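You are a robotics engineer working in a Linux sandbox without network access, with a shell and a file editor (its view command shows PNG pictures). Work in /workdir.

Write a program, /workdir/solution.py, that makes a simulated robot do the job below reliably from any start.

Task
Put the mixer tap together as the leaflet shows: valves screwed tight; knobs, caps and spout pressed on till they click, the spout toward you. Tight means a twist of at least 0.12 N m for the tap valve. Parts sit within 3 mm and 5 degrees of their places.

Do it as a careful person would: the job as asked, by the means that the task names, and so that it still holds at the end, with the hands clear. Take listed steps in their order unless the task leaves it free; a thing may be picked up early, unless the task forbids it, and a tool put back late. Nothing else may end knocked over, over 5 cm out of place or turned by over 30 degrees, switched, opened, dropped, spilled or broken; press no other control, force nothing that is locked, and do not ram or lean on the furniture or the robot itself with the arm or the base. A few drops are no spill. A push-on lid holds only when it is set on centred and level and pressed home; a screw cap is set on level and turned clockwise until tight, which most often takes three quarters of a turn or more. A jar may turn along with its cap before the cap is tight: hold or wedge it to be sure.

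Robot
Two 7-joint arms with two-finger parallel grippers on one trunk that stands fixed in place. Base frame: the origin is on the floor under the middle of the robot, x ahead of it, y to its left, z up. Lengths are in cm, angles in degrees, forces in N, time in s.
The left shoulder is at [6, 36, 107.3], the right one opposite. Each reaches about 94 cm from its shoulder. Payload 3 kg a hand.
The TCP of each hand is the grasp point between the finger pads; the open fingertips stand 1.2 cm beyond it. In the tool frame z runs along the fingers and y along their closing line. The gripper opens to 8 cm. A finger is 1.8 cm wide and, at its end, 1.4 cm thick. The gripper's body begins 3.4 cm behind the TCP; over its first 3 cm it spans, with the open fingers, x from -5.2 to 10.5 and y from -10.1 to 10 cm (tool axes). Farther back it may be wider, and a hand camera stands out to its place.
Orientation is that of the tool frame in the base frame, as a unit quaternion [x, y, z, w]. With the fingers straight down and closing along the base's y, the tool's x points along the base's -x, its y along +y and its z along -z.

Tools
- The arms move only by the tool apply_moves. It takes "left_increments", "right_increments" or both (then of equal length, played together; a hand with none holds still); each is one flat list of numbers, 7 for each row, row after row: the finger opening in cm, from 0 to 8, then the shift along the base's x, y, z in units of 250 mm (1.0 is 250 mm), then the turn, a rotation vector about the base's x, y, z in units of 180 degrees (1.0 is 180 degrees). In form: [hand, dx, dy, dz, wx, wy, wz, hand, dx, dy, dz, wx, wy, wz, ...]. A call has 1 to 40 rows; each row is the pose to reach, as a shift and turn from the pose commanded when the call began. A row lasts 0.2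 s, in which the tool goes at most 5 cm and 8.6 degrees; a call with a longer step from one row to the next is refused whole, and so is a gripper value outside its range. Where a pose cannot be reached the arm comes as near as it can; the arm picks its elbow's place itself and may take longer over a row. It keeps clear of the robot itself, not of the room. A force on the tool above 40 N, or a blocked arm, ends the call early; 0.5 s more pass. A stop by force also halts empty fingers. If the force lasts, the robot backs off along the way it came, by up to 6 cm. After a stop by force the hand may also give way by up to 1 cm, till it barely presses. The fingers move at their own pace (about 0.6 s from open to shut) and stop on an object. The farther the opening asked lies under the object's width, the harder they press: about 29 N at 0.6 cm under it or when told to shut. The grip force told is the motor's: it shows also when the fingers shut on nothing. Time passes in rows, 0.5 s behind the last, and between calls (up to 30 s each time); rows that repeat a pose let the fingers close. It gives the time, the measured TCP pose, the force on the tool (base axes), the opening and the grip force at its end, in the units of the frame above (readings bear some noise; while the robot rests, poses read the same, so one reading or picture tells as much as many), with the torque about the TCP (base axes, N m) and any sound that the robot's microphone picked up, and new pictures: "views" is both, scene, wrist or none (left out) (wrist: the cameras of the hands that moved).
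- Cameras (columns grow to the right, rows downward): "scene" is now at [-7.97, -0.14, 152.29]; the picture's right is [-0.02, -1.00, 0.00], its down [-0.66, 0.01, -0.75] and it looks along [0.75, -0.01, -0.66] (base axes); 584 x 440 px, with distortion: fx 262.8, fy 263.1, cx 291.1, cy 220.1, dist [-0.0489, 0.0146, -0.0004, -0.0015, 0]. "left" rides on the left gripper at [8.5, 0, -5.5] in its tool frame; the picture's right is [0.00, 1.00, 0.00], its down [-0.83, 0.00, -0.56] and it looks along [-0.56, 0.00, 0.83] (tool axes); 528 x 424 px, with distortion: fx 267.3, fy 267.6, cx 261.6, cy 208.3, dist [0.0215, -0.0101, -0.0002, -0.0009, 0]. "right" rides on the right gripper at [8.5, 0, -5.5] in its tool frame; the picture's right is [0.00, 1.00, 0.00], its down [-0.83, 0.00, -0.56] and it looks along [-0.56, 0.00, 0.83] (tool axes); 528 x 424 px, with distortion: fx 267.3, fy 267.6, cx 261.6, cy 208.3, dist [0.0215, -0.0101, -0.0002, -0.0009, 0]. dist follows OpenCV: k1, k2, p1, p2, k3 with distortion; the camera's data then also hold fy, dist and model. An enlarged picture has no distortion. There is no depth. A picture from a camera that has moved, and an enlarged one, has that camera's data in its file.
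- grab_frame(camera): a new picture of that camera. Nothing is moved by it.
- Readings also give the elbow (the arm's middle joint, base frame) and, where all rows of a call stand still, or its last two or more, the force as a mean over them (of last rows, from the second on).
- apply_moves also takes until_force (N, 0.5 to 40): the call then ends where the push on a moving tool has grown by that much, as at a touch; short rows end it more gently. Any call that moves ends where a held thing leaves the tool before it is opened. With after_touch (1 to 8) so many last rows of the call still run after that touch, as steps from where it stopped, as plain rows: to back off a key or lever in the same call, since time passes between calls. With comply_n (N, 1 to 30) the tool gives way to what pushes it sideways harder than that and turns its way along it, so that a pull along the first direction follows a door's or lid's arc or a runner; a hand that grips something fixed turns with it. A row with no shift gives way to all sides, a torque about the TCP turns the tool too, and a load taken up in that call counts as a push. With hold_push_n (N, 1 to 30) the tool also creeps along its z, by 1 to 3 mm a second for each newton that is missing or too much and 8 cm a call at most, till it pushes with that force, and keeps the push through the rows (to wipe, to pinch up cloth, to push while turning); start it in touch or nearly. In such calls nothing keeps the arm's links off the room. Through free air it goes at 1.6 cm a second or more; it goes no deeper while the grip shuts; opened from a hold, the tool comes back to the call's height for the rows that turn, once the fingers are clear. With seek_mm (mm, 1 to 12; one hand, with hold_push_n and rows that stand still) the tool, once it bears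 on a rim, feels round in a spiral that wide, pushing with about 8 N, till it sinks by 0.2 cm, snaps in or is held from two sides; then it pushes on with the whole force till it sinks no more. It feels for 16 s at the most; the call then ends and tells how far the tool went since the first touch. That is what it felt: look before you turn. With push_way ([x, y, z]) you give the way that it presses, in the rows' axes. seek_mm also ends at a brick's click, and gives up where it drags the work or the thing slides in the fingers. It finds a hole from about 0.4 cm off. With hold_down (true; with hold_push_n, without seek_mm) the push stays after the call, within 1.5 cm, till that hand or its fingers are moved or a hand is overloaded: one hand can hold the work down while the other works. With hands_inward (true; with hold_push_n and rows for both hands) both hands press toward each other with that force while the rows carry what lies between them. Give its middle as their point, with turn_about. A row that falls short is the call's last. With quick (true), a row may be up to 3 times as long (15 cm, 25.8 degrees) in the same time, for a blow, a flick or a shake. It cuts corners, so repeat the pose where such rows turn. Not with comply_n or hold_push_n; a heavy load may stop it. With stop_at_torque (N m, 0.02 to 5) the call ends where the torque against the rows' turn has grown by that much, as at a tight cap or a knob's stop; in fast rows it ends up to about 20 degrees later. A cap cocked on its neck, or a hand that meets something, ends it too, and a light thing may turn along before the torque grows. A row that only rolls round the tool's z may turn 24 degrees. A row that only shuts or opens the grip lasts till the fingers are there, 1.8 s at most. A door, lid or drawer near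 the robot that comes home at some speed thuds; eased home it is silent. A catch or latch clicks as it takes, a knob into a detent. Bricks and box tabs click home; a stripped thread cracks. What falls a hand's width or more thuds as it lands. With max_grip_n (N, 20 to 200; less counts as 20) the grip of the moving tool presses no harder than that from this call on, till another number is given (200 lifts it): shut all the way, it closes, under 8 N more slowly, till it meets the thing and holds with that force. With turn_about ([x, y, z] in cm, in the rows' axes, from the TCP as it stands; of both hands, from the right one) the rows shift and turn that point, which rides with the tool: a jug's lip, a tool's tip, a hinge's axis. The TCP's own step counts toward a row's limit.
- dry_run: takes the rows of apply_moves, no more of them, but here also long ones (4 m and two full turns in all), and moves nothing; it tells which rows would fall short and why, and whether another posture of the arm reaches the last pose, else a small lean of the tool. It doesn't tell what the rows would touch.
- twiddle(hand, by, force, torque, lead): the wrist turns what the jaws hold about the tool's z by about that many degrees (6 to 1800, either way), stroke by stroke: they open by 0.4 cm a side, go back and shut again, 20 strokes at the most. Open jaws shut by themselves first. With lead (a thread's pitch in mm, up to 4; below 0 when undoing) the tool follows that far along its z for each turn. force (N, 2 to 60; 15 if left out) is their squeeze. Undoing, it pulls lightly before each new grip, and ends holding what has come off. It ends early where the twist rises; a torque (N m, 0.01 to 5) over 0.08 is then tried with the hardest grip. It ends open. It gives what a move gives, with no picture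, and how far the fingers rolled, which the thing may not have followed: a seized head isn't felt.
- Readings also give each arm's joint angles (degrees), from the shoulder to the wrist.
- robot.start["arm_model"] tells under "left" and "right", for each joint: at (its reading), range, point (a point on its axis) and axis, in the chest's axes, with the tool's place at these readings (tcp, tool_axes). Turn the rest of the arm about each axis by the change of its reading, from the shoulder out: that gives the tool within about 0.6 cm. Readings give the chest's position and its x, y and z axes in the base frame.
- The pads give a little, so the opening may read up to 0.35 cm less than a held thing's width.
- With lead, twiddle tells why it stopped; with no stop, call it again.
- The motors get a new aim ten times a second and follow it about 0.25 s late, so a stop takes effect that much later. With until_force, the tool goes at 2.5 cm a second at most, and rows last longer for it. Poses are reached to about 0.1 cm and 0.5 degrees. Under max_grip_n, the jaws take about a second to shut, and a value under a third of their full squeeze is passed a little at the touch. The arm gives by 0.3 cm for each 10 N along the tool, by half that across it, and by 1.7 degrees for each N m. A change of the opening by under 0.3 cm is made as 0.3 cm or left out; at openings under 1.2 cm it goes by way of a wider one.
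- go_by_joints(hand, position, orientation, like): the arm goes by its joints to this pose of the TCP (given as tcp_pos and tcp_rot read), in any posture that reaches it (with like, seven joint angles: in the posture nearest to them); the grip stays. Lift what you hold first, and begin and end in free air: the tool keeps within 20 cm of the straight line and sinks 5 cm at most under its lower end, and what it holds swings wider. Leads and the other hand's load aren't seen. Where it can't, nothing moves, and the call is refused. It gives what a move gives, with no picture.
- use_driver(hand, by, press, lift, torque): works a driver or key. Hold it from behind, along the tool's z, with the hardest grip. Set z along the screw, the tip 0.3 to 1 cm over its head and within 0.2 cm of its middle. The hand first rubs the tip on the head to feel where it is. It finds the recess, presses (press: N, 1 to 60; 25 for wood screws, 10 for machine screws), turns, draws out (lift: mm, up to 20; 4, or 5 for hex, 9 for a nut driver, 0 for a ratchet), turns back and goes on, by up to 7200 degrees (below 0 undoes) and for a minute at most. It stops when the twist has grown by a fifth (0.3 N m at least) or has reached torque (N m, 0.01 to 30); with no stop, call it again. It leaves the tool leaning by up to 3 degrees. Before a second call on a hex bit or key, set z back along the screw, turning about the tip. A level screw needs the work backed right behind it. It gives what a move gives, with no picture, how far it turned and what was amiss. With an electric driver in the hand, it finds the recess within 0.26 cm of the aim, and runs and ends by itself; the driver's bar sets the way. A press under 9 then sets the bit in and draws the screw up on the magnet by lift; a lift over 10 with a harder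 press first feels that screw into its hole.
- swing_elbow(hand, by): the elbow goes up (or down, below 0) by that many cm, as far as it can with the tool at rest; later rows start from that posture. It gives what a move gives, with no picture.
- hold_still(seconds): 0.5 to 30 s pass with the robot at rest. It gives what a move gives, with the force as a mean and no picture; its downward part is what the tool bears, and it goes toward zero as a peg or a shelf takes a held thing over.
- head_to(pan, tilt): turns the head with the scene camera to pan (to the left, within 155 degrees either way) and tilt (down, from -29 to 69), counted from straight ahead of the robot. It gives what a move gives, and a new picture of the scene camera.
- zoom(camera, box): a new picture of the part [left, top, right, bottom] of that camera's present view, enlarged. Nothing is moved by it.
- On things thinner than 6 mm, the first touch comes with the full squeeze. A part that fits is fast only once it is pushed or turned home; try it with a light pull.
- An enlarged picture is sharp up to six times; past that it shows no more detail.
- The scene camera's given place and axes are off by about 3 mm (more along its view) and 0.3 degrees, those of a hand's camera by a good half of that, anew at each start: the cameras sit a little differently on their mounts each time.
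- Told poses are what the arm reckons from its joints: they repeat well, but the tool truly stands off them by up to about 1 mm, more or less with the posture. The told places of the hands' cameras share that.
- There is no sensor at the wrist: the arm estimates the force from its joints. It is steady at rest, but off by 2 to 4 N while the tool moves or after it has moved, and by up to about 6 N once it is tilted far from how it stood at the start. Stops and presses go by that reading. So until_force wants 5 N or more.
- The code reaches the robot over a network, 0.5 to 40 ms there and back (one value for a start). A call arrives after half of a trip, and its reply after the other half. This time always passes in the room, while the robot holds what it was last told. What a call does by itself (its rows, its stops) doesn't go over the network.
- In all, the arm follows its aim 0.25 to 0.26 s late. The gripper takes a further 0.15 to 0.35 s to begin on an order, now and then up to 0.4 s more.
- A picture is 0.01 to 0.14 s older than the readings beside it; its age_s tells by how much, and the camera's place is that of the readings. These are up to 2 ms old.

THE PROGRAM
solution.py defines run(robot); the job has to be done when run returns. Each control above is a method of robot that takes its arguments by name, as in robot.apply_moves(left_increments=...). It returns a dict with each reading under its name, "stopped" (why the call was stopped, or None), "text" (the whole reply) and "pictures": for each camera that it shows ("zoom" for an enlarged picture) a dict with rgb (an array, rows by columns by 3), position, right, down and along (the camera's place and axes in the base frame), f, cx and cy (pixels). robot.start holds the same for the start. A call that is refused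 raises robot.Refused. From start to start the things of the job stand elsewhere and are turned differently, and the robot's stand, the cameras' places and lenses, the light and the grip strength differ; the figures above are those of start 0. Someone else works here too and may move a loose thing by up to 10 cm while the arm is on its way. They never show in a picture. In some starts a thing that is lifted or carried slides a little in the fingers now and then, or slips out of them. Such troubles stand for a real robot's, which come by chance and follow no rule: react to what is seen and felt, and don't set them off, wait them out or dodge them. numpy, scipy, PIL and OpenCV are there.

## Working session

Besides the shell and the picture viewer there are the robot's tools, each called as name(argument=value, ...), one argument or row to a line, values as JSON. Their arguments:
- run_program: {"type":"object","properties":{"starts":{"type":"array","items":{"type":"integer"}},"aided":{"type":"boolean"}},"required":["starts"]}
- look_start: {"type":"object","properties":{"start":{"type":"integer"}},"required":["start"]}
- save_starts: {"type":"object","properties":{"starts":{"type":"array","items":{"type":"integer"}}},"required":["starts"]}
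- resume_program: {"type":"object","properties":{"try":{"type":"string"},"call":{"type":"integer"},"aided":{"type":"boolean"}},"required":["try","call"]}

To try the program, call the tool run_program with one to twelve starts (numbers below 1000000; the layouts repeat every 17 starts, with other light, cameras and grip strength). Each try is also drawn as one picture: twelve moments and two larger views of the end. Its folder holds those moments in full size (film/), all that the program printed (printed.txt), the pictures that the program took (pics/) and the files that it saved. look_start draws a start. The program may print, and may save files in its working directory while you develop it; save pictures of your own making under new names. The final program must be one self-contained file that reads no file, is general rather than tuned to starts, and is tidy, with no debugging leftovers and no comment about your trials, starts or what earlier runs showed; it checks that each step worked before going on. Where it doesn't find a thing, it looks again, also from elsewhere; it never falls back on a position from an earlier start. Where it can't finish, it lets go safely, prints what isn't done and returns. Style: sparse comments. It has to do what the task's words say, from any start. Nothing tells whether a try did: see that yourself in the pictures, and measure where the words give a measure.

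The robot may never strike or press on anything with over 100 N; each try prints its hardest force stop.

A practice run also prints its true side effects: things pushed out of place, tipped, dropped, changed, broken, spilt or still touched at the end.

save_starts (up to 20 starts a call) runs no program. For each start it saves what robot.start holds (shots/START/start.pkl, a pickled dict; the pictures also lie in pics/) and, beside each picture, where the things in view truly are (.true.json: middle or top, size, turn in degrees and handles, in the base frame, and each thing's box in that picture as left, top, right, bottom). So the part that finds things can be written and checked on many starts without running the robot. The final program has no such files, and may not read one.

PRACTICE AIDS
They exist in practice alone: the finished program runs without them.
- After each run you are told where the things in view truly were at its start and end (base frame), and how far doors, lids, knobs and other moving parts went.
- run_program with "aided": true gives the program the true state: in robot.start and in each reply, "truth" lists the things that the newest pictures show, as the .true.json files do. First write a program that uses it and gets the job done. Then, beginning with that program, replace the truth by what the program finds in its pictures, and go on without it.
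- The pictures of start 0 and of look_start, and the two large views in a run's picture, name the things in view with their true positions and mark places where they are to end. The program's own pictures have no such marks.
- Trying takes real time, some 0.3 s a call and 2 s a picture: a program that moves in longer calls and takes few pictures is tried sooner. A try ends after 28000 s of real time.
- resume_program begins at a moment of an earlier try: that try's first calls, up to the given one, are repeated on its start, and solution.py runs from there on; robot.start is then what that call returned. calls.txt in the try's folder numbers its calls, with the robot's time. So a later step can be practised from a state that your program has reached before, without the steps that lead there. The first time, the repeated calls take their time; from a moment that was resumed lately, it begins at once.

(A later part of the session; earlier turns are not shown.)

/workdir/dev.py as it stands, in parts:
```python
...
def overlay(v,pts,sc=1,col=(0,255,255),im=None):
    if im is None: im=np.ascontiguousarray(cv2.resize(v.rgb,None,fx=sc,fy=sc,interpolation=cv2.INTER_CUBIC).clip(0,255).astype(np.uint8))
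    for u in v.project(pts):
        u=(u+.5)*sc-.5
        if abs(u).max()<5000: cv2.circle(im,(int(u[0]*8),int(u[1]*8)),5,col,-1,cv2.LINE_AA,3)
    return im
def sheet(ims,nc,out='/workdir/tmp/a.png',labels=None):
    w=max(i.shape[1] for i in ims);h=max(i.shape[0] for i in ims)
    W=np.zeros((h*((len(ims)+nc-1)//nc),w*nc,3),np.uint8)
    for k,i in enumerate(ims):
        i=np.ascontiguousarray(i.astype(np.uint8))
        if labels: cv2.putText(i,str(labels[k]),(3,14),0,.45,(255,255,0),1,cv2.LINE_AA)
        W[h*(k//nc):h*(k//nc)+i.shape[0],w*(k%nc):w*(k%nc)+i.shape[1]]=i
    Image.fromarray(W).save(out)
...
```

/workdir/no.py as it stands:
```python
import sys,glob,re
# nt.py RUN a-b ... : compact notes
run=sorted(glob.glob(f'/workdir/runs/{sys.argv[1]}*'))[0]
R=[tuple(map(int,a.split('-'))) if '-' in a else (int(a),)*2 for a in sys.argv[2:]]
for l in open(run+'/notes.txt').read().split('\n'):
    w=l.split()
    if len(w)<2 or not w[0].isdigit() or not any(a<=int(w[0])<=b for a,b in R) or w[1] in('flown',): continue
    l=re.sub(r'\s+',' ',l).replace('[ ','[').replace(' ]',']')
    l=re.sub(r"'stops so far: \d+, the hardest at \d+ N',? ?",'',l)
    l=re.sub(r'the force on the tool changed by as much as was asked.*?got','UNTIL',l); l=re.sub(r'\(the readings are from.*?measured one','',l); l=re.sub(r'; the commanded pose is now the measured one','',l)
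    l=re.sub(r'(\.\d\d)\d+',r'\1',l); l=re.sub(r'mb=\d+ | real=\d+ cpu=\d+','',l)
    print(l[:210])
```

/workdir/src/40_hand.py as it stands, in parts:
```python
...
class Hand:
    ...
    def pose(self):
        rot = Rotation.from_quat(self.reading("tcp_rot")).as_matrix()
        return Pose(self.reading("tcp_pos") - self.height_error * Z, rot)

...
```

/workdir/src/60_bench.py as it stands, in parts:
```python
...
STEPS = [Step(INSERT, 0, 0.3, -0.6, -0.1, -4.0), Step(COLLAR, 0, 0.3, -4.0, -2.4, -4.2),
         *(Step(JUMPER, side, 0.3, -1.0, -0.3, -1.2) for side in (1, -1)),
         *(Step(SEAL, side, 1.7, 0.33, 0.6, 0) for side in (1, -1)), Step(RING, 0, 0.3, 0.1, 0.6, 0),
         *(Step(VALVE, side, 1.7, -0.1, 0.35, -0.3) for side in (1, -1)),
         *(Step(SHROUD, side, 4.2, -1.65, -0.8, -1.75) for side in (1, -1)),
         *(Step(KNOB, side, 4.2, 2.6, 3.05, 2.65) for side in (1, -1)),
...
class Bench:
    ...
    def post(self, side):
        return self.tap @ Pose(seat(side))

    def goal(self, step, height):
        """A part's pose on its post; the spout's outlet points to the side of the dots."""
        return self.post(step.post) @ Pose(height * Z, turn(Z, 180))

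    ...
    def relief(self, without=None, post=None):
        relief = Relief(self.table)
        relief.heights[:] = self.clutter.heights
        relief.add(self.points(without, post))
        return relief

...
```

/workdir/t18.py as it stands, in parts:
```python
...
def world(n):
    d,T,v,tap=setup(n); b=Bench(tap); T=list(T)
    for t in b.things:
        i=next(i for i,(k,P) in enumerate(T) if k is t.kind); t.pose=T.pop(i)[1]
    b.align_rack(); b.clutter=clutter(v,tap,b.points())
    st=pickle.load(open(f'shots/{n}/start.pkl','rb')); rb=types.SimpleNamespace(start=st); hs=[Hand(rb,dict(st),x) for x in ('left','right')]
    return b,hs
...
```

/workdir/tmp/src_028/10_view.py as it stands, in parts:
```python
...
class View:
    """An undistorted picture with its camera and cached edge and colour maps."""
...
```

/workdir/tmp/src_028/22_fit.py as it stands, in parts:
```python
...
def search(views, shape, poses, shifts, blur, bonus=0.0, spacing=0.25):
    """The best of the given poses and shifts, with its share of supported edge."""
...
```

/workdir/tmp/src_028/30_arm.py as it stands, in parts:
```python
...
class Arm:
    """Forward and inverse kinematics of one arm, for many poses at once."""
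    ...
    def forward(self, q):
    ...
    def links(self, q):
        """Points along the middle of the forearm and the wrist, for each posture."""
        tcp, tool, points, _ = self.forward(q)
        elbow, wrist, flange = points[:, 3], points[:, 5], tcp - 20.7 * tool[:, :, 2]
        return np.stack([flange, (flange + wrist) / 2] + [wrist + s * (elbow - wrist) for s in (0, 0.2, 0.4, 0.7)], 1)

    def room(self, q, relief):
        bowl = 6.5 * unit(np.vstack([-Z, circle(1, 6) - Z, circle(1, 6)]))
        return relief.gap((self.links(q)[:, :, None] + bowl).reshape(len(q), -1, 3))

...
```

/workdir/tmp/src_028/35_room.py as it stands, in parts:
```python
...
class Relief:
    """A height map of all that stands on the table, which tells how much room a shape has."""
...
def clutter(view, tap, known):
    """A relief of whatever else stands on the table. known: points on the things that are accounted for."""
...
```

```bash
cd /workdir && cat dev.py | head -50; sed -n 1,40p t18.py; cat tmp/p1.py | head -30; ls runs/035_start10/film
```

```text
import glob,pickle,json,sys,time
for _f in sorted(glob.glob('/workdir/src/*.py')): exec(compile(open(_f).read(),_f,'exec'))
from PIL import Image
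np.set_printoptions(precision=3,suppress=True,linewidth=170)
def overlay(v,pts,sc=1,col=(0,255,255),im=None):
    if im is None: im=np.ascontiguousarray(cv2.resize(v.rgb,None,fx=sc,fy=sc,interpolation=cv2.INTER_CUBIC).clip(0,255).astype(np.uint8))
    for u in v.project(pts):
        u=(u+.5)*sc-.5
        if abs(u).max()<5000: cv2.circle(im,(int(u[0]*8),int(u[1]*8)),5,col,-1,cv2.LINE_AA,3)
    return im
def sheet(ims,nc,out='/workdir/tmp/a.png',labels=None):
    w=max(i.shape[1] for i in ims);h=max(i.shape[0] for i in ims)
    W=np.zeros((h*((len(ims)+nc-1)//nc),w*nc,3),np.uint8)
    for k,i in enumerate(ims):
        i=np.ascontiguousarray(i.astype(np.uint8))
        if labels: cv2.putText(i,str(labels[k]),(3,14),0,.45,(255,255,0),1,cv2.LINE_AA)
        W[h*(k//nc):h*(k//nc)+i.shape[0],w*(k%nc):w*(k%nc)+i.shape[1]]=i
    Image.fromarray(W).save(out)
def loadpic(f):
    d=json.load(open(f[:-4]+'.json')); d['rgb']=np.array(Image.open(f).convert('RGB')); return d
from t16 import *
import types
note=lambda *a,**k:None
def world(n):
    d,T,v,tap=setup(n); b=Bench(tap); T=list(T)
    for t in b.things:
        i=next(i for i,(k,P) in enumerate(T) if k is t.kind); t.pose=T.pop(i)[1]
    b.align_rack(); b.clutter=clutter(v,tap,b.points())
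    st=pickle.load(open(f'shots/{n}/start.pkl','rb')); rb=types.SimpleNamespace(start=st); hs=[Hand(rb,dict(st),x) for x in ('left','right')]
    return b,hs
if __name__=='__main__':
  for n in [int(a) for a in sys.argv[1:]]:
    b,hs=world(n); out=[]; t0=time.time()
    for s in STEPS:
        c=[(Planner(b,hs,s,t),t) for t in b.things if t.kind is s.kind and t.loose]; c=[(p.begin(),p,t) for p,t in c]; w,p,t=min(c,key=lambda x:x[0].cost)
        txt=f'{s.kind.name.split()[-1][:4]}:{w.cost:.0f}'
        if w.hand:
            o=p.onward(w.hand,w.grip); txt+=f'{w.hand.name[0]}{w.grip.tilt:.0f}'+{'fit':'','hand over':'H','set down':'R',None:'?'}[o.action]
            if o.action=='hand over':
                t.held=w.grip.pose.inverse(); w.hand.load=t; m=p.meetings(w.hand,o); w.hand.load=None; t.held=None; txt+=f'{len(m)}'
        out.append(txt); t.step=s; t.pose=b.goal(s,s.home)
    print(n,' '.join(out),round(time.time()-t0),flush=True)
import sys; sys.path.insert(0,'/workdir')
from t18 import *
def put(h,pose):
    q=h.arm.solve(pose.p[None],pose.r[None])[0][0]
    h.readings[h.name+'_tcp_pos']=pose.p; h.readings[h.name+'_tcp_rot']=Rotation.from_matrix(pose.r).as_quat(); h.readings[h.name+'_joint angles']=q
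if __name__=='__main__':
  for n in map(int,sys.argv[1:]):
    b,hs=world(n)
    for s in STEPS[:-1]:
        t=next(t for t in b.things if t.kind is s.kind and t.loose); t.step=s; t.pose=b.goal(s,s.home)
    s=STEPS[-1]; t=b.things[-1]; p=Planner(b,hs,s,t); w=p.begin(); h=w.hand
    put(h,w.tool+4.6*Z); h.readings[h.name+'_opening']=1.78; h.grip=0; h.take_on(t,w.grip.pose.inverse())
    p=Planner(b,hs,s,t); o=p.onward(h,w.grip); planned=o.tool@t.held
    goal=o.tool+(b.post(0).p[2]+s.clear+2.2-planned.p[2])*Z
    relief=b.relief(); relief.heights=np.maximum(relief.heights,relief.table+4)
    print(n,h.name,o.action,w.grip.tilt,h.pose.p,goal.p)
    posture=h.arm.solve(goal.p[None],goal.r[None])[0]; sweep=h.route(goal,posture[0])
    levels=min(goal.p[2],h.pose.p[2])+np.array([0,2,4,6,8,11,14,19,25])
    for sw in sweep[::2]:
        poses=[h.arm.within_reach(Pose([*sw.p[:2],l],sw.r),sw.p[2]) for l in levels]
        pos,rot=np.array([p.p for p in poses]),np.array([p.r for p in poses])
        print(sw.p.round(1),pos[-1].round(1),relief.room(pos,rot,h.skin()).round(1))
00_0s.png
01_22s.png
02_62s.png
03_115s.png
04_154s.png
05_207s.png
06_292s.png
07_367s.png
08_530s.png
09_688s.png
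10_945s.png
11_1059s.png
```

View /workdir/runs/035_start10/film.png

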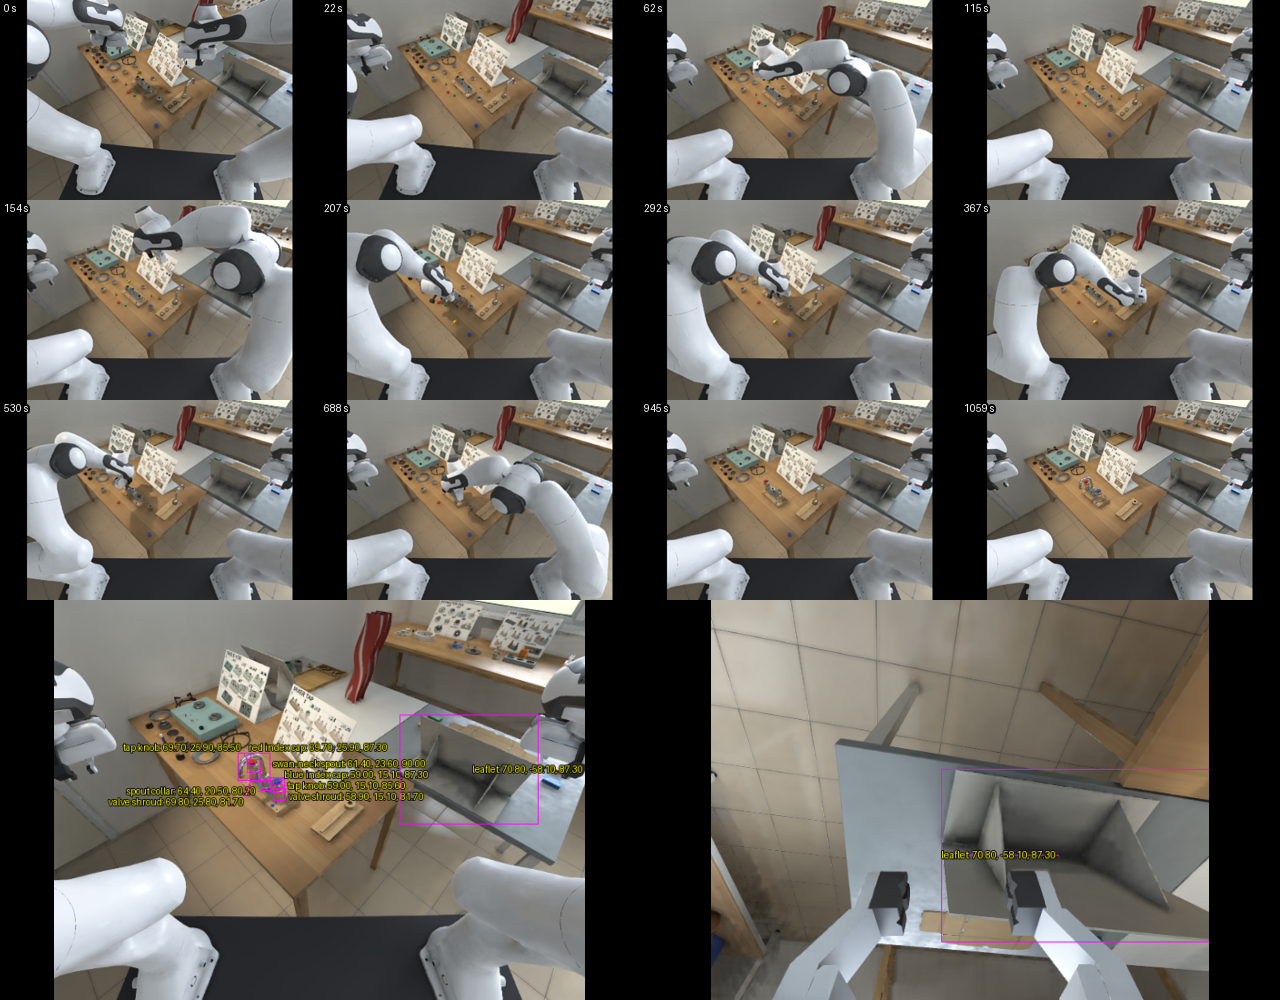

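```bash
cd /workdir && cat > tmp/p3.py <<'E'
import sys; sys.path.insert(0,'/workdir')
from t18 import *
b,hs=world(10); h=hs[0]
for s in STEPS[:12]:
    c=[t for t in b.things if t.kind is s.kind and t.loose]; t=min(c,key=lambda t:t.pose.p[0]); t.step=s; t.pose=b.goal(s,s.home)
rel=b.relief()
print(b.post(1).p)
for q in ([-13,56,31,47,-31,55,-168],[1,51,0,50,-1,52,-179]):
    q=np.array([q],float); pos,rot,pts,ax=h.arm.forward(q); print(pos,rot[0][:,2])
    for z in (78.0,76.4):
        p=np.array([[92.3,34.4,z]]); 
        q2=q.copy()
        for i in range(50):
            now,tool,points,axes=h.arm.forward(q2); miss=np.hstack([(p-now)/30,Rotation.from_matrix(rot@tool.transpose(0,2,1)).as_rotvec()]); jac=np.concatenate([np.cross(axes,now[:,None]-points)/30,axes],2)[0]
            q2=q2+np.degrees(np.linalg.pinv(jac.T)@miss[0])
        print(q2.round(),h.arm.room(q2,rel)); print(h.arm.links(q2)[0].round(1), h.arm.forward(q2)[2][0,3])
print([ (t.kind.name,t.pose.p.round(1)) for t in b.things if t.loose])
yy,xx=np.nonzero(b.clutter.heights>b.table+8); P=np.c_[xx,yy]*.125+Relief.ORIGIN; H=b.clutter.heights[yy,xx]
im=np.clip((rel.heights-74)*8,0,255).astype(np.uint8); im=cv2.applyColorMap(im,cv2.COLORMAP_JET); cv2.imwrite('tmp/a.png',im.transpose(1,0,2)[::-1,::-1])
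E
timeout 400 python tmp/p3.py; python no.py 035_start10 200-209
```

```text
[69.855 25.924 81.42 ]
[[ 92.628  34.105 106.787]] [ 0.462  0.003 -0.887]
[[ -10.   78.   23.   47.  -35.   32. -164.]] [3.]
[[ 82.7  34.3  96.4]
 [ 79.   35.5  94.4]
 [ 75.2  36.6  92.4]
 [ 67.9  37.1  95.2]
 [ 60.5  37.5  98. ]
 [ 49.5  38.1 102.1]] [ 38.49   38.757 106.237]
[[ -10.   81.   23.   44.  -34.   32. -165.]] [3.]
[[ 82.7  34.3  94.8]
 [ 79.   35.4  92.8]
 [ 75.2  36.5  90.8]
 [ 67.8  36.9  93.6]
 [ 60.5  37.2  96.3]
 [ 49.5  37.8 100.5]] [ 38.429  38.305 104.585]
[[ 92.211  34.674 107.095]] [ 0.454  0.006 -0.891]
[[   1.   76.   -0.   48.   -1.   29. -178.]] [3.]
[[ 82.9  34.3  96.4]
 [ 79.   34.5  94.4]
 [ 75.1  34.6  92.5]
 [ 67.8  34.8  95.4]
 [ 60.5  34.9  98.3]
 [ 49.6  35.1 102.7]] [ 38.617  35.317 107.067]
[[   1.   79.   -0.   45.   -1.   29. -178.]] [2.]
[[ 82.9  34.3  94.8]
 [ 79.   34.5  92.8]
 [ 75.1  34.6  90.9]
 [ 67.8  34.8  93.7]
 [ 60.5  34.9  96.6]
 [ 49.5  35.1 101. ]] [ 38.557  35.322 105.318]
[('tap knob', array([92.2, 34.3, 74. ])), ('red index cap', array([58.6, 32.3, 74. ])), ('blue index cap', array([31.1,  6.5, 74. ])), ('swan-neck spout', array([ 57.3, -12. ,  75.2]))]
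201 fly left True 3.0 [-34. -30. -0. 142. -0. 68. 1.] [-4. 44. -0. 54. -0. 83. 11.]
203 sight tap knob 0.71 [81.82 41.07 74.12] [0.28 0.19 0.03] [-0. 0. 1.] TRUE d[-0.03 -0.07 -0.18] tilt 0
204 down [0.00 -0.04 -0.08] 3.0 [-0.1 -1.8 1.3] False
205 grip 4.45 4.44 38.1
206 onward fit 0.04
207 held tap knob 4.45 [-0.01 0. 2.00] 0.63 [0.00 -0.01 1.99] [-0.00 0.00 -1.] 0.63 [0.01 -0.01 1.99] [-0.00 0.00 -1.] TRUE d[-0.07 -0.09 -0.15] tilt 1 x [-0.96 -0.25 0.00]
208 mark 0.69 [-0.02 0.03 0.01]
209 in [] [0.00 0.02 2.74] 2.6 [-0.4 0.7 4.] TRUE d[0.01 0.03 -0.1] tilt 0
```

```bash
cd /workdir && cat > tmp/p4.py <<'E'
import sys; sys.path.insert(0,'/workdir')
from dev import *
ims=[]
for n in (0,10):
    st=pickle.load(open(f'shots/{n}/start.pkl','rb'))
    v=View(st['pictures']['scene']); im=None
    for name in ('left','right'):
        a=Arm(st,name); q=np.array([st[name+'_joint angles']],float); pos,rot,pts,ax=a.forward(q)
        print(name,q,pts[0].round(1),ax[0].round(2),sep='\n')
        w=pts[0,5]; 
        im=overlay(v,a.links(q)[0],1.4,(255,255,0),im)
        im=overlay(v,w+np.outer(np.arange(1,13),ax[0,5]),1.4,(255,0,0),im)
        im=overlay(v,w-np.outer(np.arange(1,13),ax[0,5]),1.4,(0,255,0),im)
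    ims.append(im)
sheet(ims,2)
E
timeout 400 python tmp/p4.py | head -32
```

```text
left
[[  8.6   0.5   2.3 114.   -0.1  65.5  10.8]]
[[  6.   36.  107.3]
 [  6.   36.  107.3]
 [  6.3  35.9 138.9]
 [ 14.4  34.4 138.8]
 [ 52.1  27.1 130.4]
 [ 52.1  27.1 130.4]
 [ 60.7  25.4 119.7]]
[[ 0.    0.   -1.  ]
 [ 0.15  0.99  0.  ]
 [-0.01  0.   -1.  ]
 [ 0.19  0.98 -0.  ]
 [-0.89  0.17  0.41]
 [ 0.19  0.98  0.  ]
 [-0.   -0.    1.  ]]
right
[[  3.   -0.6   0.6 115.    0.   65.6   3.6]]
[[  6.  -36.  107.3]
 [  6.  -36.  107.3]
 [  5.7 -36.  138.9]
 [ 13.9 -35.5 139. ]
 [ 52.2 -33.1 130.6]
 [ 52.2 -33.1 130.6]
 [ 61.  -32.6 119.9]]
[[ 0.    0.    1.  ]
 [-0.05  1.    0.  ]
 [-0.01 -0.    1.  ]
 [-0.06  1.   -0.  ]
 [ 0.91  0.06 -0.41]
 [-0.06  1.   -0.  ]
 [-0.   -0.   -1.  ]]
```

View /workdir/tmp/a.png

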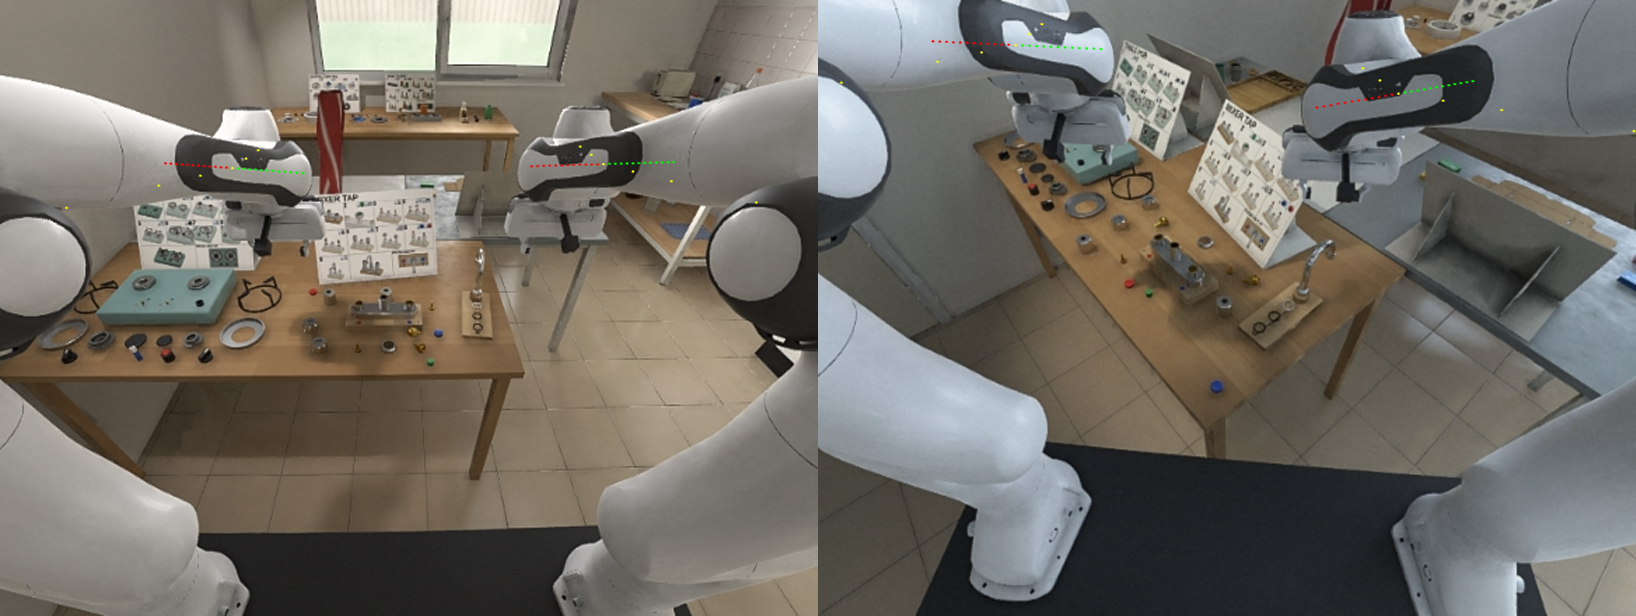

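```bash
cd /workdir && for r in runs/02[6-9]* runs/031* runs/035*; do echo "$r: $(grep -h 'slipped' $r/notes.txt 2>/dev/null | awk '{print $1,$4,$5}' | tr '\n' ';')"; done; python no.py 035_start21 142-168; echo; python no.py 035_start7 180-215
```

```text
runs/026_start1: 
runs/027_start0: 
runs/027_start1: 
runs/027_start6: 
runs/027_start8: 
runs/028_start17: 
runs/028_start19: 
runs/028_start20: 
runs/028_start21: 101 valve seal;
runs/028_start22: 
runs/028_start23: 
runs/029_start0: 
runs/031_start11: 
runs/031_start21: 
runs/031_start22: 161 tap valve;
runs/031_start23: 175 tap valve;
runs/031_start7: 
runs/031_start9: 
runs/035_start10: 
runs/035_start11: 
runs/035_start12: 48 tap valve;118 valve seal;
runs/035_start14: 164 tap valve;
runs/035_start21: 148 tap valve;161 tap valve;
runs/035_start7: 195 tap valve;207 tap valve;290 tap knob;
142 fly right True 3.0 [21. 53. 25. 42. -24. 84. -128.] [30. 4. -0. 114. -12. 47. -143.]
144 sight tap valve 0.52 [63.09 -7.07 75.76] [0.01 -0.08 0.00] [-0.95 0.01 -0.31] TRUE d[0.04 -0.06 0.04] tilt 108
145 down [0.09 -0.05 -0.03] 3.0 [0.8 0.2 -1.6] False
146 grip 2.44 2.54 40.0
147 event right apply_moves stopped in row 3 (right hand): the held thing left the tool ['stopped in row 3 (right hand): the held thing left the tool'] [61.01 -7.09 78.57] 0.0
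148 TROUBLE the tap valve slipped out of the hand
149 hunt [60.94 -5.99 74.00] ['tap valve']
150 maybe tap valve 0.43 [63.29 -9.30 75.05] [-0.70 -0.63 -0.31]
151 fallen tap valve 0.43 [63.29 -9.32 75.05] 108.22 TRUE d[0.01 -0.07 0.05] tilt 108
152 found tap valve 0.43 [64.86 -7.87 75.75] [-0.69 -0.64 -0.31]
153 plan tap valve 18.66 ('right', 108.0, False) q=[0, 8] t=536
154 sight tap valve 0.51 [64.85 -7.91 75.75] [-0.01 -0.04 0.00] [-0.69 -0.64 -0.31] TRUE d[0.01 -0.02 0.04] tilt 108
155 down [0.00 0. -0.00] 1.5 [1.1 -0.3 -0.3] False
156 grip 2.44 2.54 40.1
157 onward hand over 12.43
158 meet [60.92 -21.99 86.00] [0.43 0.75 -0.5] [-0.25 -0.43 -0.86]
159 event right apply_moves stopped in row 5 (right hand): the held thing left the tool ['heard: thud', 'stopped in row 5 (right hand): the held thing left the tool'] [60.92 -21.92 85.98] 0.0
160 travel ['heard: thud', 'stopped in row 5 (right hand): the held thing left the tool'] [-0.00 0.07 -0.02] [-57.9 51.5 68.4 129.1 87.7 8.7 -157.7]
161 TROUBLE the tap valve slipped out of the hand
162 fly right True 3.0 [-100. 23. 112. 136. 64. 26. -106.] [17. -13. 1. 136. -14. 33. -152.]
164 hunt [62.93 -19.99 74.00] ['tap valve']
165 maybe tap valve 0.53 [62.45 -19.02 75.05] [0.20 0.92 -0.31]
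166 fallen tap valve 0.44 [62.47 -19.01 75.05] 108.22 TRUE d[0.03 0.02 0.05] tilt 108
167 found tap valve 0.44 [61.99 -21.1 75.75] [0.21 0.92 -0.31]
168 plan tap valve 14.32 ('right', 90.0, False) q=[0, 17] t=618

180 plan tap valve 36.21 ('left', 105.14, True) q=[20, 0] t=641
181 fly left True 3.0 [6. 40. 22. 58. -14. 85. -114.] [-6. -4. 0. 122. -15. 53. 61.]
183 sight tap valve 0.36 [59.18 45.95 75.82] [-0.31 0.14 0.03] [0.72 -0.61 -0.31] TRUE d[-0.01 -0.07 -0.02] tilt 108
184 down [-0.1 0.00 -0.08] 1.0 [-1.1 -2.6 1.8] False
185 grip 4.48 4.79 32.8
186 onward set down 22.52
187 plan tap valve 14.29 ('left', 90.0, False) q=[-3, 0] t=702
188 sight tap valve 0.46 [59.51 30.48 75.81] [-0. -0.00 -0.01] [0.66 -0.67 -0.31] TRUE d[-0.01 0.04 -0.01] tilt 108
189 down [0.03 -0.03 0.03] 3.0 [-0.2 -0.8 3.1] False
190 grip 2.44 2.54 33.5
191 onward hand over 16.09
192 meet [61.03 -7.01 91.03] [-0.43 -0.75 -0.5] [0.25 0.43 -0.86]
193 event left apply_moves stopped in row 9 (left hand): the held thing left the tool ['stopped in row 9 (left hand): the held thing left the tool'] [63.47 17.76 83.00] 0.0
194 travel ['stopped in row 9 (left hand): the held thing left the tool'] [2.44 24.77 -8.03] [-18.2 44.9 37.5 99.2 -14.6 61.9 -47.3]
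195 TROUBLE the tap valve slipped out of the hand
196 fly left True 3.0 [-22. 26. 44. 85. -3. 92. -48.] [32. 20. -1. 86. -21. 87. -56.]
198 hunt [63.02 15.98 74.03] ['tap valve']
199 maybe tap valve 0.51 [64.22 15.62 75.08] [0.94 -0.11 -0.31]
200 fallen tap valve 0.44 [64.21 15.63 75.17] 108.10 TRUE d[-0.01 0.07 -0.08] tilt 108
201 found tap valve 0.44 [62.09 15.89 75.87] [0.94 -0.11 -0.31]
202 plan tap valve 15.84 ('left', 99.0, False) q=[6, 0] t=753
203 sight tap valve 0.48 [62.13 15.90 75.84] [0.04 0.01 -0.03] [0.94 -0.11 -0.31] TRUE d[-0.06 0.05 -0.04] tilt 108
204 down [0.08 0.05 -0.03] 1.5 [-1.5 0.4 1.8] False
205 grip 2.44 2.54 33.3
206 event left apply_moves stopped in row 3 (left hand): the held thing left the tool ['stopped in row 3 (left hand): the held thing left the tool'] [64.37 15.68 78.59] 0.0
207 TROUBLE the tap valve slipped out of the hand
208 hunt [63.02 15.98 74.03] ['tap valve']
209 maybe tap valve 0.58 [64.20 15.51 75.08] [0.94 -0.04 -0.31]
210 fallen tap valve 0.42 [64.16 15.48 75.19] 108.22 TRUE d[0.04 0.02 -0.1] tilt 108
211 found tap valve 0.42 [62.03 15.58 75.90] [0.94 -0.04 -0.31]
212 plan tap valve 16.25 ('left', 99.0, False) q=[6, 0] t=821
213 sight tap valve 0.46 [62.08 15.57 75.86] [0.05 -0.00 -0.03] [0.94 -0.04 -0.31] TRUE d[-0.02 0.03 -0.06] tilt 108
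214 down [-0.02 0.01 -0.11] 1.5 [-1. -1.5 2.2] False
215 grip 2.44 2.54 32.7
```

```bash
cd /workdir && python no.py 035_start11 117-128 270-292; echo; python no.py 035_start12 156-166
```

```text
118 fly left True 3.0 [-34. -30. -1. 143. -0. 67. 1.] [23. 10. -0. 101. -0. 69. -22.]
120 sight valve seal 0.54 [62.53 12.39 74.07] [0.03 -0.07 0.01] [-0. 0. 1.] TRUE d[-0.03 0.11 -0.08] tilt 0
121 down [0.03 0.02 0.08] 1.5 [0.3 0.5 -0.1] False
122 event left apply_moves stopped in row 1 (left hand): the force on the tool passed its limit at 40 N  ['stopped in row 1 (left hand): the force on the tool passed its limit at 40 N '] [62.7 12.49 75.30] 1.31
123 grip 1.26 3.02 35.5
124 onward fit 0.21
125 held valve seal 1.26 [0.03 0. 1.20] 0.48 [-0.00 0.00 1.20] [0. 0.00 -1.] 0.49 [-0.10 -0.00 1.28] [0.00 0.00 -1.] TRUE d[-0.04 0.12 -0.05] tilt 0 x [-0.70 0.70 0.]
126 mark 0.51 [0.03 -0.06 -0.01]
127 in [] [-0.01 -0.05 0.41] 0.36 [0.2 1.2 -1.] TRUE d[-0.02 0.07 -0.1] tilt 0
128 after valve seal 0.42 0.86 [0.02 -0.02 -0.05] [0.00 -0.01 1.] TRUE d[-0.06 0.14 -0.03] tilt 0
270 held tap knob 4.38 [0.04 0.00 1.98] 0.60 [0.02 0.00 1.99] [-0.00 -0.00 -1.] 0.60 [0.01 0.00 1.99] [-0.00 -0.00 -1.] TRUE d[0.02 -0.04 -0.16] tilt 0 x [-0.5 -0.86 -0.00]
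271 mark 0.66 [0.02 0.05 0.01]
272 in ["stopped in row 5 (left hand): UNTIL"] [-0.05 -0.04 3.86] 2.6 [0.5 0.2 -1.2] TRUE d[0.05 0.07 -0.1] tilt 0
273 in ["stopped in row 3 (left hand): UNTIL"] [-0.04 -0.00 3.50] 2.6 [-2.8 1.5 -4.7] TRUE d[0.04 0.03 -0.14] tilt 0
274 held tap knob 4.38 [0.02 0.00 1.99] 0.59 [0.02 0.00 1.99] [-0.00 -0.00 -1.] 0.59 [0.01 0.00 1.99] [-0.00 -0.00 -1.] TRUE d[-0. -0.04 -0.11] tilt 0 x [-0.5 -0.86 -0.00]
275 mark 0.67 [0.01 0.03 0.00]
276 in ["stopped in row 5 (left hand): UNTIL"] [-0.04 -0.08 3.96] 2.6 [-0.5 1. -0.8] TRUE d[-0.01 0.02 -0.09] tilt 0
277 in ["stopped in row 3 (left hand): UNTIL"] [-0.02 -0.04 4.00] 2.6 [-1.6 2.6 -1.1] TRUE d[-0.03 -0.01 -0.13] tilt 0
278 held tap knob 4.38 [0.02 0.00 1.99] 0.59 [0.01 0.00 1.99] [-0.00 -0.00 -1.] 0.59 [0.01 0.00 1.99] [-0.00 -0.00 -1.] TRUE d[0.06 -0.01 -0.06] tilt 0 x [-0.5 -0.86 -0.00]
279 mark 0.67 [-0.02 0.00 0.00]
280 in ["stopped in row 5 (left hand): UNTIL"] [0.02 0.06 3.93] 2.6 [1.6 1.4 -1.8] TRUE d[-0.01 0.01 -0.06] tilt 0
281 in ["stopped in row 3 (left hand): UNTIL"] [0.03 0.06 3.95] 2.6 [0.4 2.6 -1.3] TRUE d[-0.02 0.01 -0.08] tilt 0
282 TROUBLE the tap knob doesn't go on
283 onward fit 0.35
284 held tap knob 4.38 [0.01 0. 1.99] 0.59 [0.01 0.00 1.99] [-0.00 -0.00 -1.] 0.59 [0.01 0.00 1.99] [-0.00 -0.00 -1.] TRUE d[-0.03 0.06 -0.13] tilt 0 x [-0.5 -0.86 0.]
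285 mark 0.67 [0.01 0.02 0.00]
286 in ["stopped in row 5 (left hand): UNTIL"] [-0.02 -0.00 3.94] 2.6 [1.9 -0.3 -1.3] TRUE d[0.04 -0.05 -0.07] tilt 0
287 in ["stopped in row 3 (left hand): UNTIL"] [-0.02 -0.00 3.94] 2.6 [1. 0.2 -2.2] TRUE d[0.04 -0.05 -0.07] tilt 0
288 held tap knob 4.38 [0.01 0.00 1.99] 0.60 [0.01 0.00 1.99] [-0.00 -0.00 -1.] 0.60 [0.01 0.00 1.99] [-0.00 -0.00 -1.] TRUE d[0.06 0.07 -0.07] tilt 0 x [-0.5 -0.86 -0.00]
289 mark 0.67 [-0.02 -0.00 -0.02]
290 in ["stopped in row 5 (left hand): UNTIL"] [-0.00 0.02 3.89] 2.6 [0.9 1.3 -0.4] TRUE d[0.05 0.06 -0.12] tilt 0
291 in [] [-0.02 0.01 2.72] 2.6 [0.1 -0.2 0.5] TRUE d[-0.03 -0.03 -0.05] tilt 0
292 event left apply_moves None ['heard: snap', ] [75.98 -2.62 86.08] 4.38

157 fly left True 3.0 [-34. -30. -1. 142. -0. 68. 1.] [38. 28. -0. 75. -0. 77. -37.]
159 sight spout ring 0.55 [61.02 -7.64 73.98] [0.04 -0.13 0.03] [-0. 0. 1.] TRUE d[0.07 0.14 0.02] tilt 0
160 down [0.00 -0.00 0.07] 3.0 [0.3 -0.6 4.2] False
161 event left apply_moves stopped in row 1 (left hand): the force on the tool passed its limit at 40 N  ['stopped in row 1 (left hand): the force on the tool passed its limit at 40 N '] [61.06 -7.66 75.16] 3.6
162 grip 2.87 3.02 29.8
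163 onward fit 0.02
164 held spout ring 2.87 [0.02 0. 1.18] 0.41 [-0.00 0.00 1.18] [0.00 0. -1.] 0.42 [0.04 0.00 1.14] [-0.00 0.00 -1.] TRUE d[0.05 0.13 0.05] tilt 1 x [-0.50 0.86 0.00]
165 mark 0.55 [0.00 -0.01 -0.02]
166 in [] [-0.04 -0.03 0.17] 0.1 [2.6 -2.5 1.5] TRUE d[0.04 0.17 0.04] tilt 0
```

```bash
cd /workdir && grep -h -o "the hardest at [0-9]* N" runs/035*/notes.txt runs/031*/notes.txt | sort | uniq -c; for r in runs/031* runs/035*; do echo $r; python - $r <<'E'
import sys,re
L=open(sys.argv[1]+'/notes.txt').read().split('\n'); kind=''
out=[]
for l in L:
    w=l.split()
    if len(w)<2: continue
    if w[1]=='held': kind=' '.join(w[2:4])
    if w[1]=='in' and 'stopped' in l:
        m=re.search(r'\] \[([^\]]*)\] (\S+) \[([^\]]*)\]',l[l.rfind("'"if "'" in l else '"')-1:] if False else l[l.rindex('stopped'):])
        out.append(f"{kind.split()[-1]} {m.group(1).split()[2]}/{m.group(2)} F{m.group(3).split()[2]}" if m else '?')
print('   ',out)
E
done; grep -h "left the tool" runs/02[6-8]*/printed.txt runs/02[6-8]*/notes.txt 2>/dev/null | grep -v travel | cut -c1-150 | head -20
```

```text
     94 the hardest at 40 N
     41 the hardest at 42 N
runs/031_start11
    ['collar -1.318/-4.0 F-0.4', 'collar -1.348/-4.0 F-1.6']
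runs/031_start21
    ['insert 0.414/-0.121 F-0.9', 'insert -0.016/-0.121 F1.7', 'insert -0.017/-0.124 F2.8', 'insert 0.443/-0.124 F1.3', 'insert 0.403/-0.124 F0.7']
runs/031_start22
    ['valve 0.087/-0.1 F2.3', 'knob 3.873/2.6 F1.1']
runs/031_start23
    ['jumper 0.054/-1.0 F-0.9', 'seal 0.391/0.355 F1.1', 'valve 0.151/-0.1 F0.4', 'knob 3.875/2.6 F-0.2', 'spout -0.214/-1.5 F-1.7', 'spout -0.234/-1.5 F-1.4', 'spout -0.216/-1.5 F-1.2', 'spout -0.216/-1.5 F-1.', 'spout -0.225/-1.5 F-0.6', 'spout -0.225/-1.5 F0.', 'spout -0.162/-1.5 F-1.6', 'spout -0.182/-1.5 F-1.2', 'spout -0.04/-1.5 F-0.7', 'spout -0.03/-1.5 F-0.1', 'spout -0.027/-1.5 F-1.', 'spout -0.017/-1.5 F-0.8', 'spout -0.013/-1.5 F-1.8', 'spout -0.003/-1.5 F-2.6', 'spout 0.009/-1.5 F-2.2', 'spout 0.009/-1.5 F-1.5', 'spout 0.073/-1.5 F-2.3', 'spout 0.073/-1.5 F-1.5', 'spout 0.094/-1.5 F-2.4', 'spout 0.094/-1.5 F-1.7', 'spout 0.106/-1.5 F-1.4', 'spout 0.106/-1.5 F-1.4', 'spout 0.14/-1.5 F-1.2', 'spout 0.12/-1.5 F0.', 'spout 0.205/-1.5 F-1.9', 'spout 0.185/-1.5 F-1.7', 'spout 0.236/-1.5 F-1.4', 'spout 0.236/-1.5 F-2.5', 'spout 0.259/-1.5 F-1.7', 'spout 0.259/-1.5 F-0.9', 'spout 0.336/-1.5 F-0.8', 'spout 0.316/-1.5 F-0.8', 'spout 0.397/-1.5 F-2.7', 'spout 0.377/-1.5 F-1.1', 'spout 0.448/-1.5 F-1.3', 'spout 0.438/-1.5 F-2.4', 'spout 0.46/-1.5 F-1.7', 'spout 0.46/-1.5 F-1.4', 'spout 0.494/-1.5 F-3.3', 'spout 0.494/-1.5 F-1.2']
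runs/031_start7
    ['valve 0.127/-0.1 F3.8', 'index 5.513/5.25 F2.6', 'index 5.416/5.25 F2.2']
runs/031_start9
    ['valve 0.134/-0.1 F1.2', 'valve -0.014/-0.1 F1.2', 'knob 2.712/2.6 F1.4', 'index 5.444/5.25 F-1.2', 'index 5.431/5.25 F1.4']
runs/035_start10
    ['valve 0.144/-0.1 F1.8', 'valve -0.006/-0.1 F-1.5', 'knob 2.772/2.6 F2.6', 'spout -0.077/-1.65 F-0.2', 'spout -0.107/-1.65 F-0.8', 'spout -0.077/-1.65 F-1.9', 'spout -0.147/-1.65 F-2.4']
runs/035_start11
    ['valve 0.078/-0.1 F-1.', 'valve 0.106/-0.1 F-0.4', 'knob 2.756/2.6 F-0.8', 'knob 3.966/2.6 F-2.1', 'knob 3.876/2.6 F-2.4', 'knob 3.866/2.6 F-1.2', 'knob 3.506/2.6 F-4.7', 'knob 3.964/2.6 F-0.8', 'knob 4.004/2.6 F-1.1', 'knob 3.933/2.6 F-1.8', 'knob 3.953/2.6 F-1.3', 'knob 3.943/2.6 F-1.3', 'knob 3.943/2.6 F-2.2', 'knob 3.893/2.6 F-0.4']
runs/035_start12
    ['valve 0.089/-0.1 F-1.8', 'knob 3.839/2.6 F-0.7', 'index 5.468/5.25 F1.7', 'index 5.559/5.25 F1.7']
runs/035_start14
    ['valve 0.158/-0.1 F1.6', 'valve 0.211/-0.1 F0.8', 'knob 2.77/2.6 F3.4', 'knob 3.894/2.6 F0.', 'knob 2.754/2.6 F1.3', 'index 5.451/5.25 F3.5']
runs/035_start21
    ['valve 0.129/-0.1 F-0.8', 'spout -1.423/-1.65 F2.1']
runs/035_start7
    ['valve 0.184/-0.1 F3.3']
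100 event right apply_moves stopped in row 3 (right hand): the held thing left the tool; the commanded pose is now the measured one ['stopped in row 3
137 event right apply_moves stopped in row 5 (right hand): the held thing left the tool; the commanded pose is now the measured one ['heard: thud', 's
175 event left apply_moves stopped in row 8 (left hand): the held thing left the tool; the commanded pose is now the measured one ['heard: thud', 'sto
67 event left apply_moves stopped in row 8 (left hand): the held thing left the tool; the commanded pose is now the measured one ['heard: thud', 'stop
```

```bash
cd /workdir && grep -h -A2 "sight tap valve" runs/03[15]*/notes.txt | grep " grip " | awk '{print $3,$4}' | sort | uniq -c; grep -h -i "slip" runs/02[6-8]*/printed.txt | sort | uniq -c | head; grep -h "^12[12] " runs/035_start11/notes.txt | cut -c1-600;  grep -h "^16[01] " runs/035_start12/notes.txt | cut -c1-600
```

```text
      3 2.43 2.54
     15 2.44 2.54
      5 2.45 2.54
      2 2.46 2.54
      1 2.92 3.185
      1 2.93 3.111
      1 2.95 3.111
      1 2.95 3.13
      1 2.98 3.148
      1 2.99 3.183
      1 3.0 3.188
      1 4.48 4.79
      1 4.49 4.785
      1 4.52 4.783
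      1 4.52 4.786
      2 Trying again: the tap valve slipped out of the hand.
      1 Trying again: the valve seal slipped out of the hand.
      1 Trying again: the washer jumper slipped out of the hand.
121 down [0.036 0.027 0.081] 1.5 [ 0.3  0.5 -0.1] False
122 event left apply_moves stopped in row 1 (left hand): the force on the tool passed its limit at 40 N (the readings are from after the stop); the commanded pose is now the measured one ['stops so far: 1, the hardest at 40 N', 'stopped in row 1 (left hand): the force on the tool passed its limit at 40 N (the readings are from after the stop); the commanded pose is now the measured one'] [62.7   12.49  75.301] 1.31
160 down [ 0.003 -0.009  0.076] 3.0 [ 0.3 -0.6  4.2] False
161 event left apply_moves stopped in row 1 (left hand): the force on the tool passed its limit at 40 N (the readings are from after the stop); the commanded pose is now the measured one ['stops so far: 1, the hardest at 40 N', 'stopped in row 1 (left hand): the force on the tool passed its limit at 40 N (the readings are from after the stop); the commanded pose is now the measured one'] [61.06  -7.66  75.169] 3.69
```

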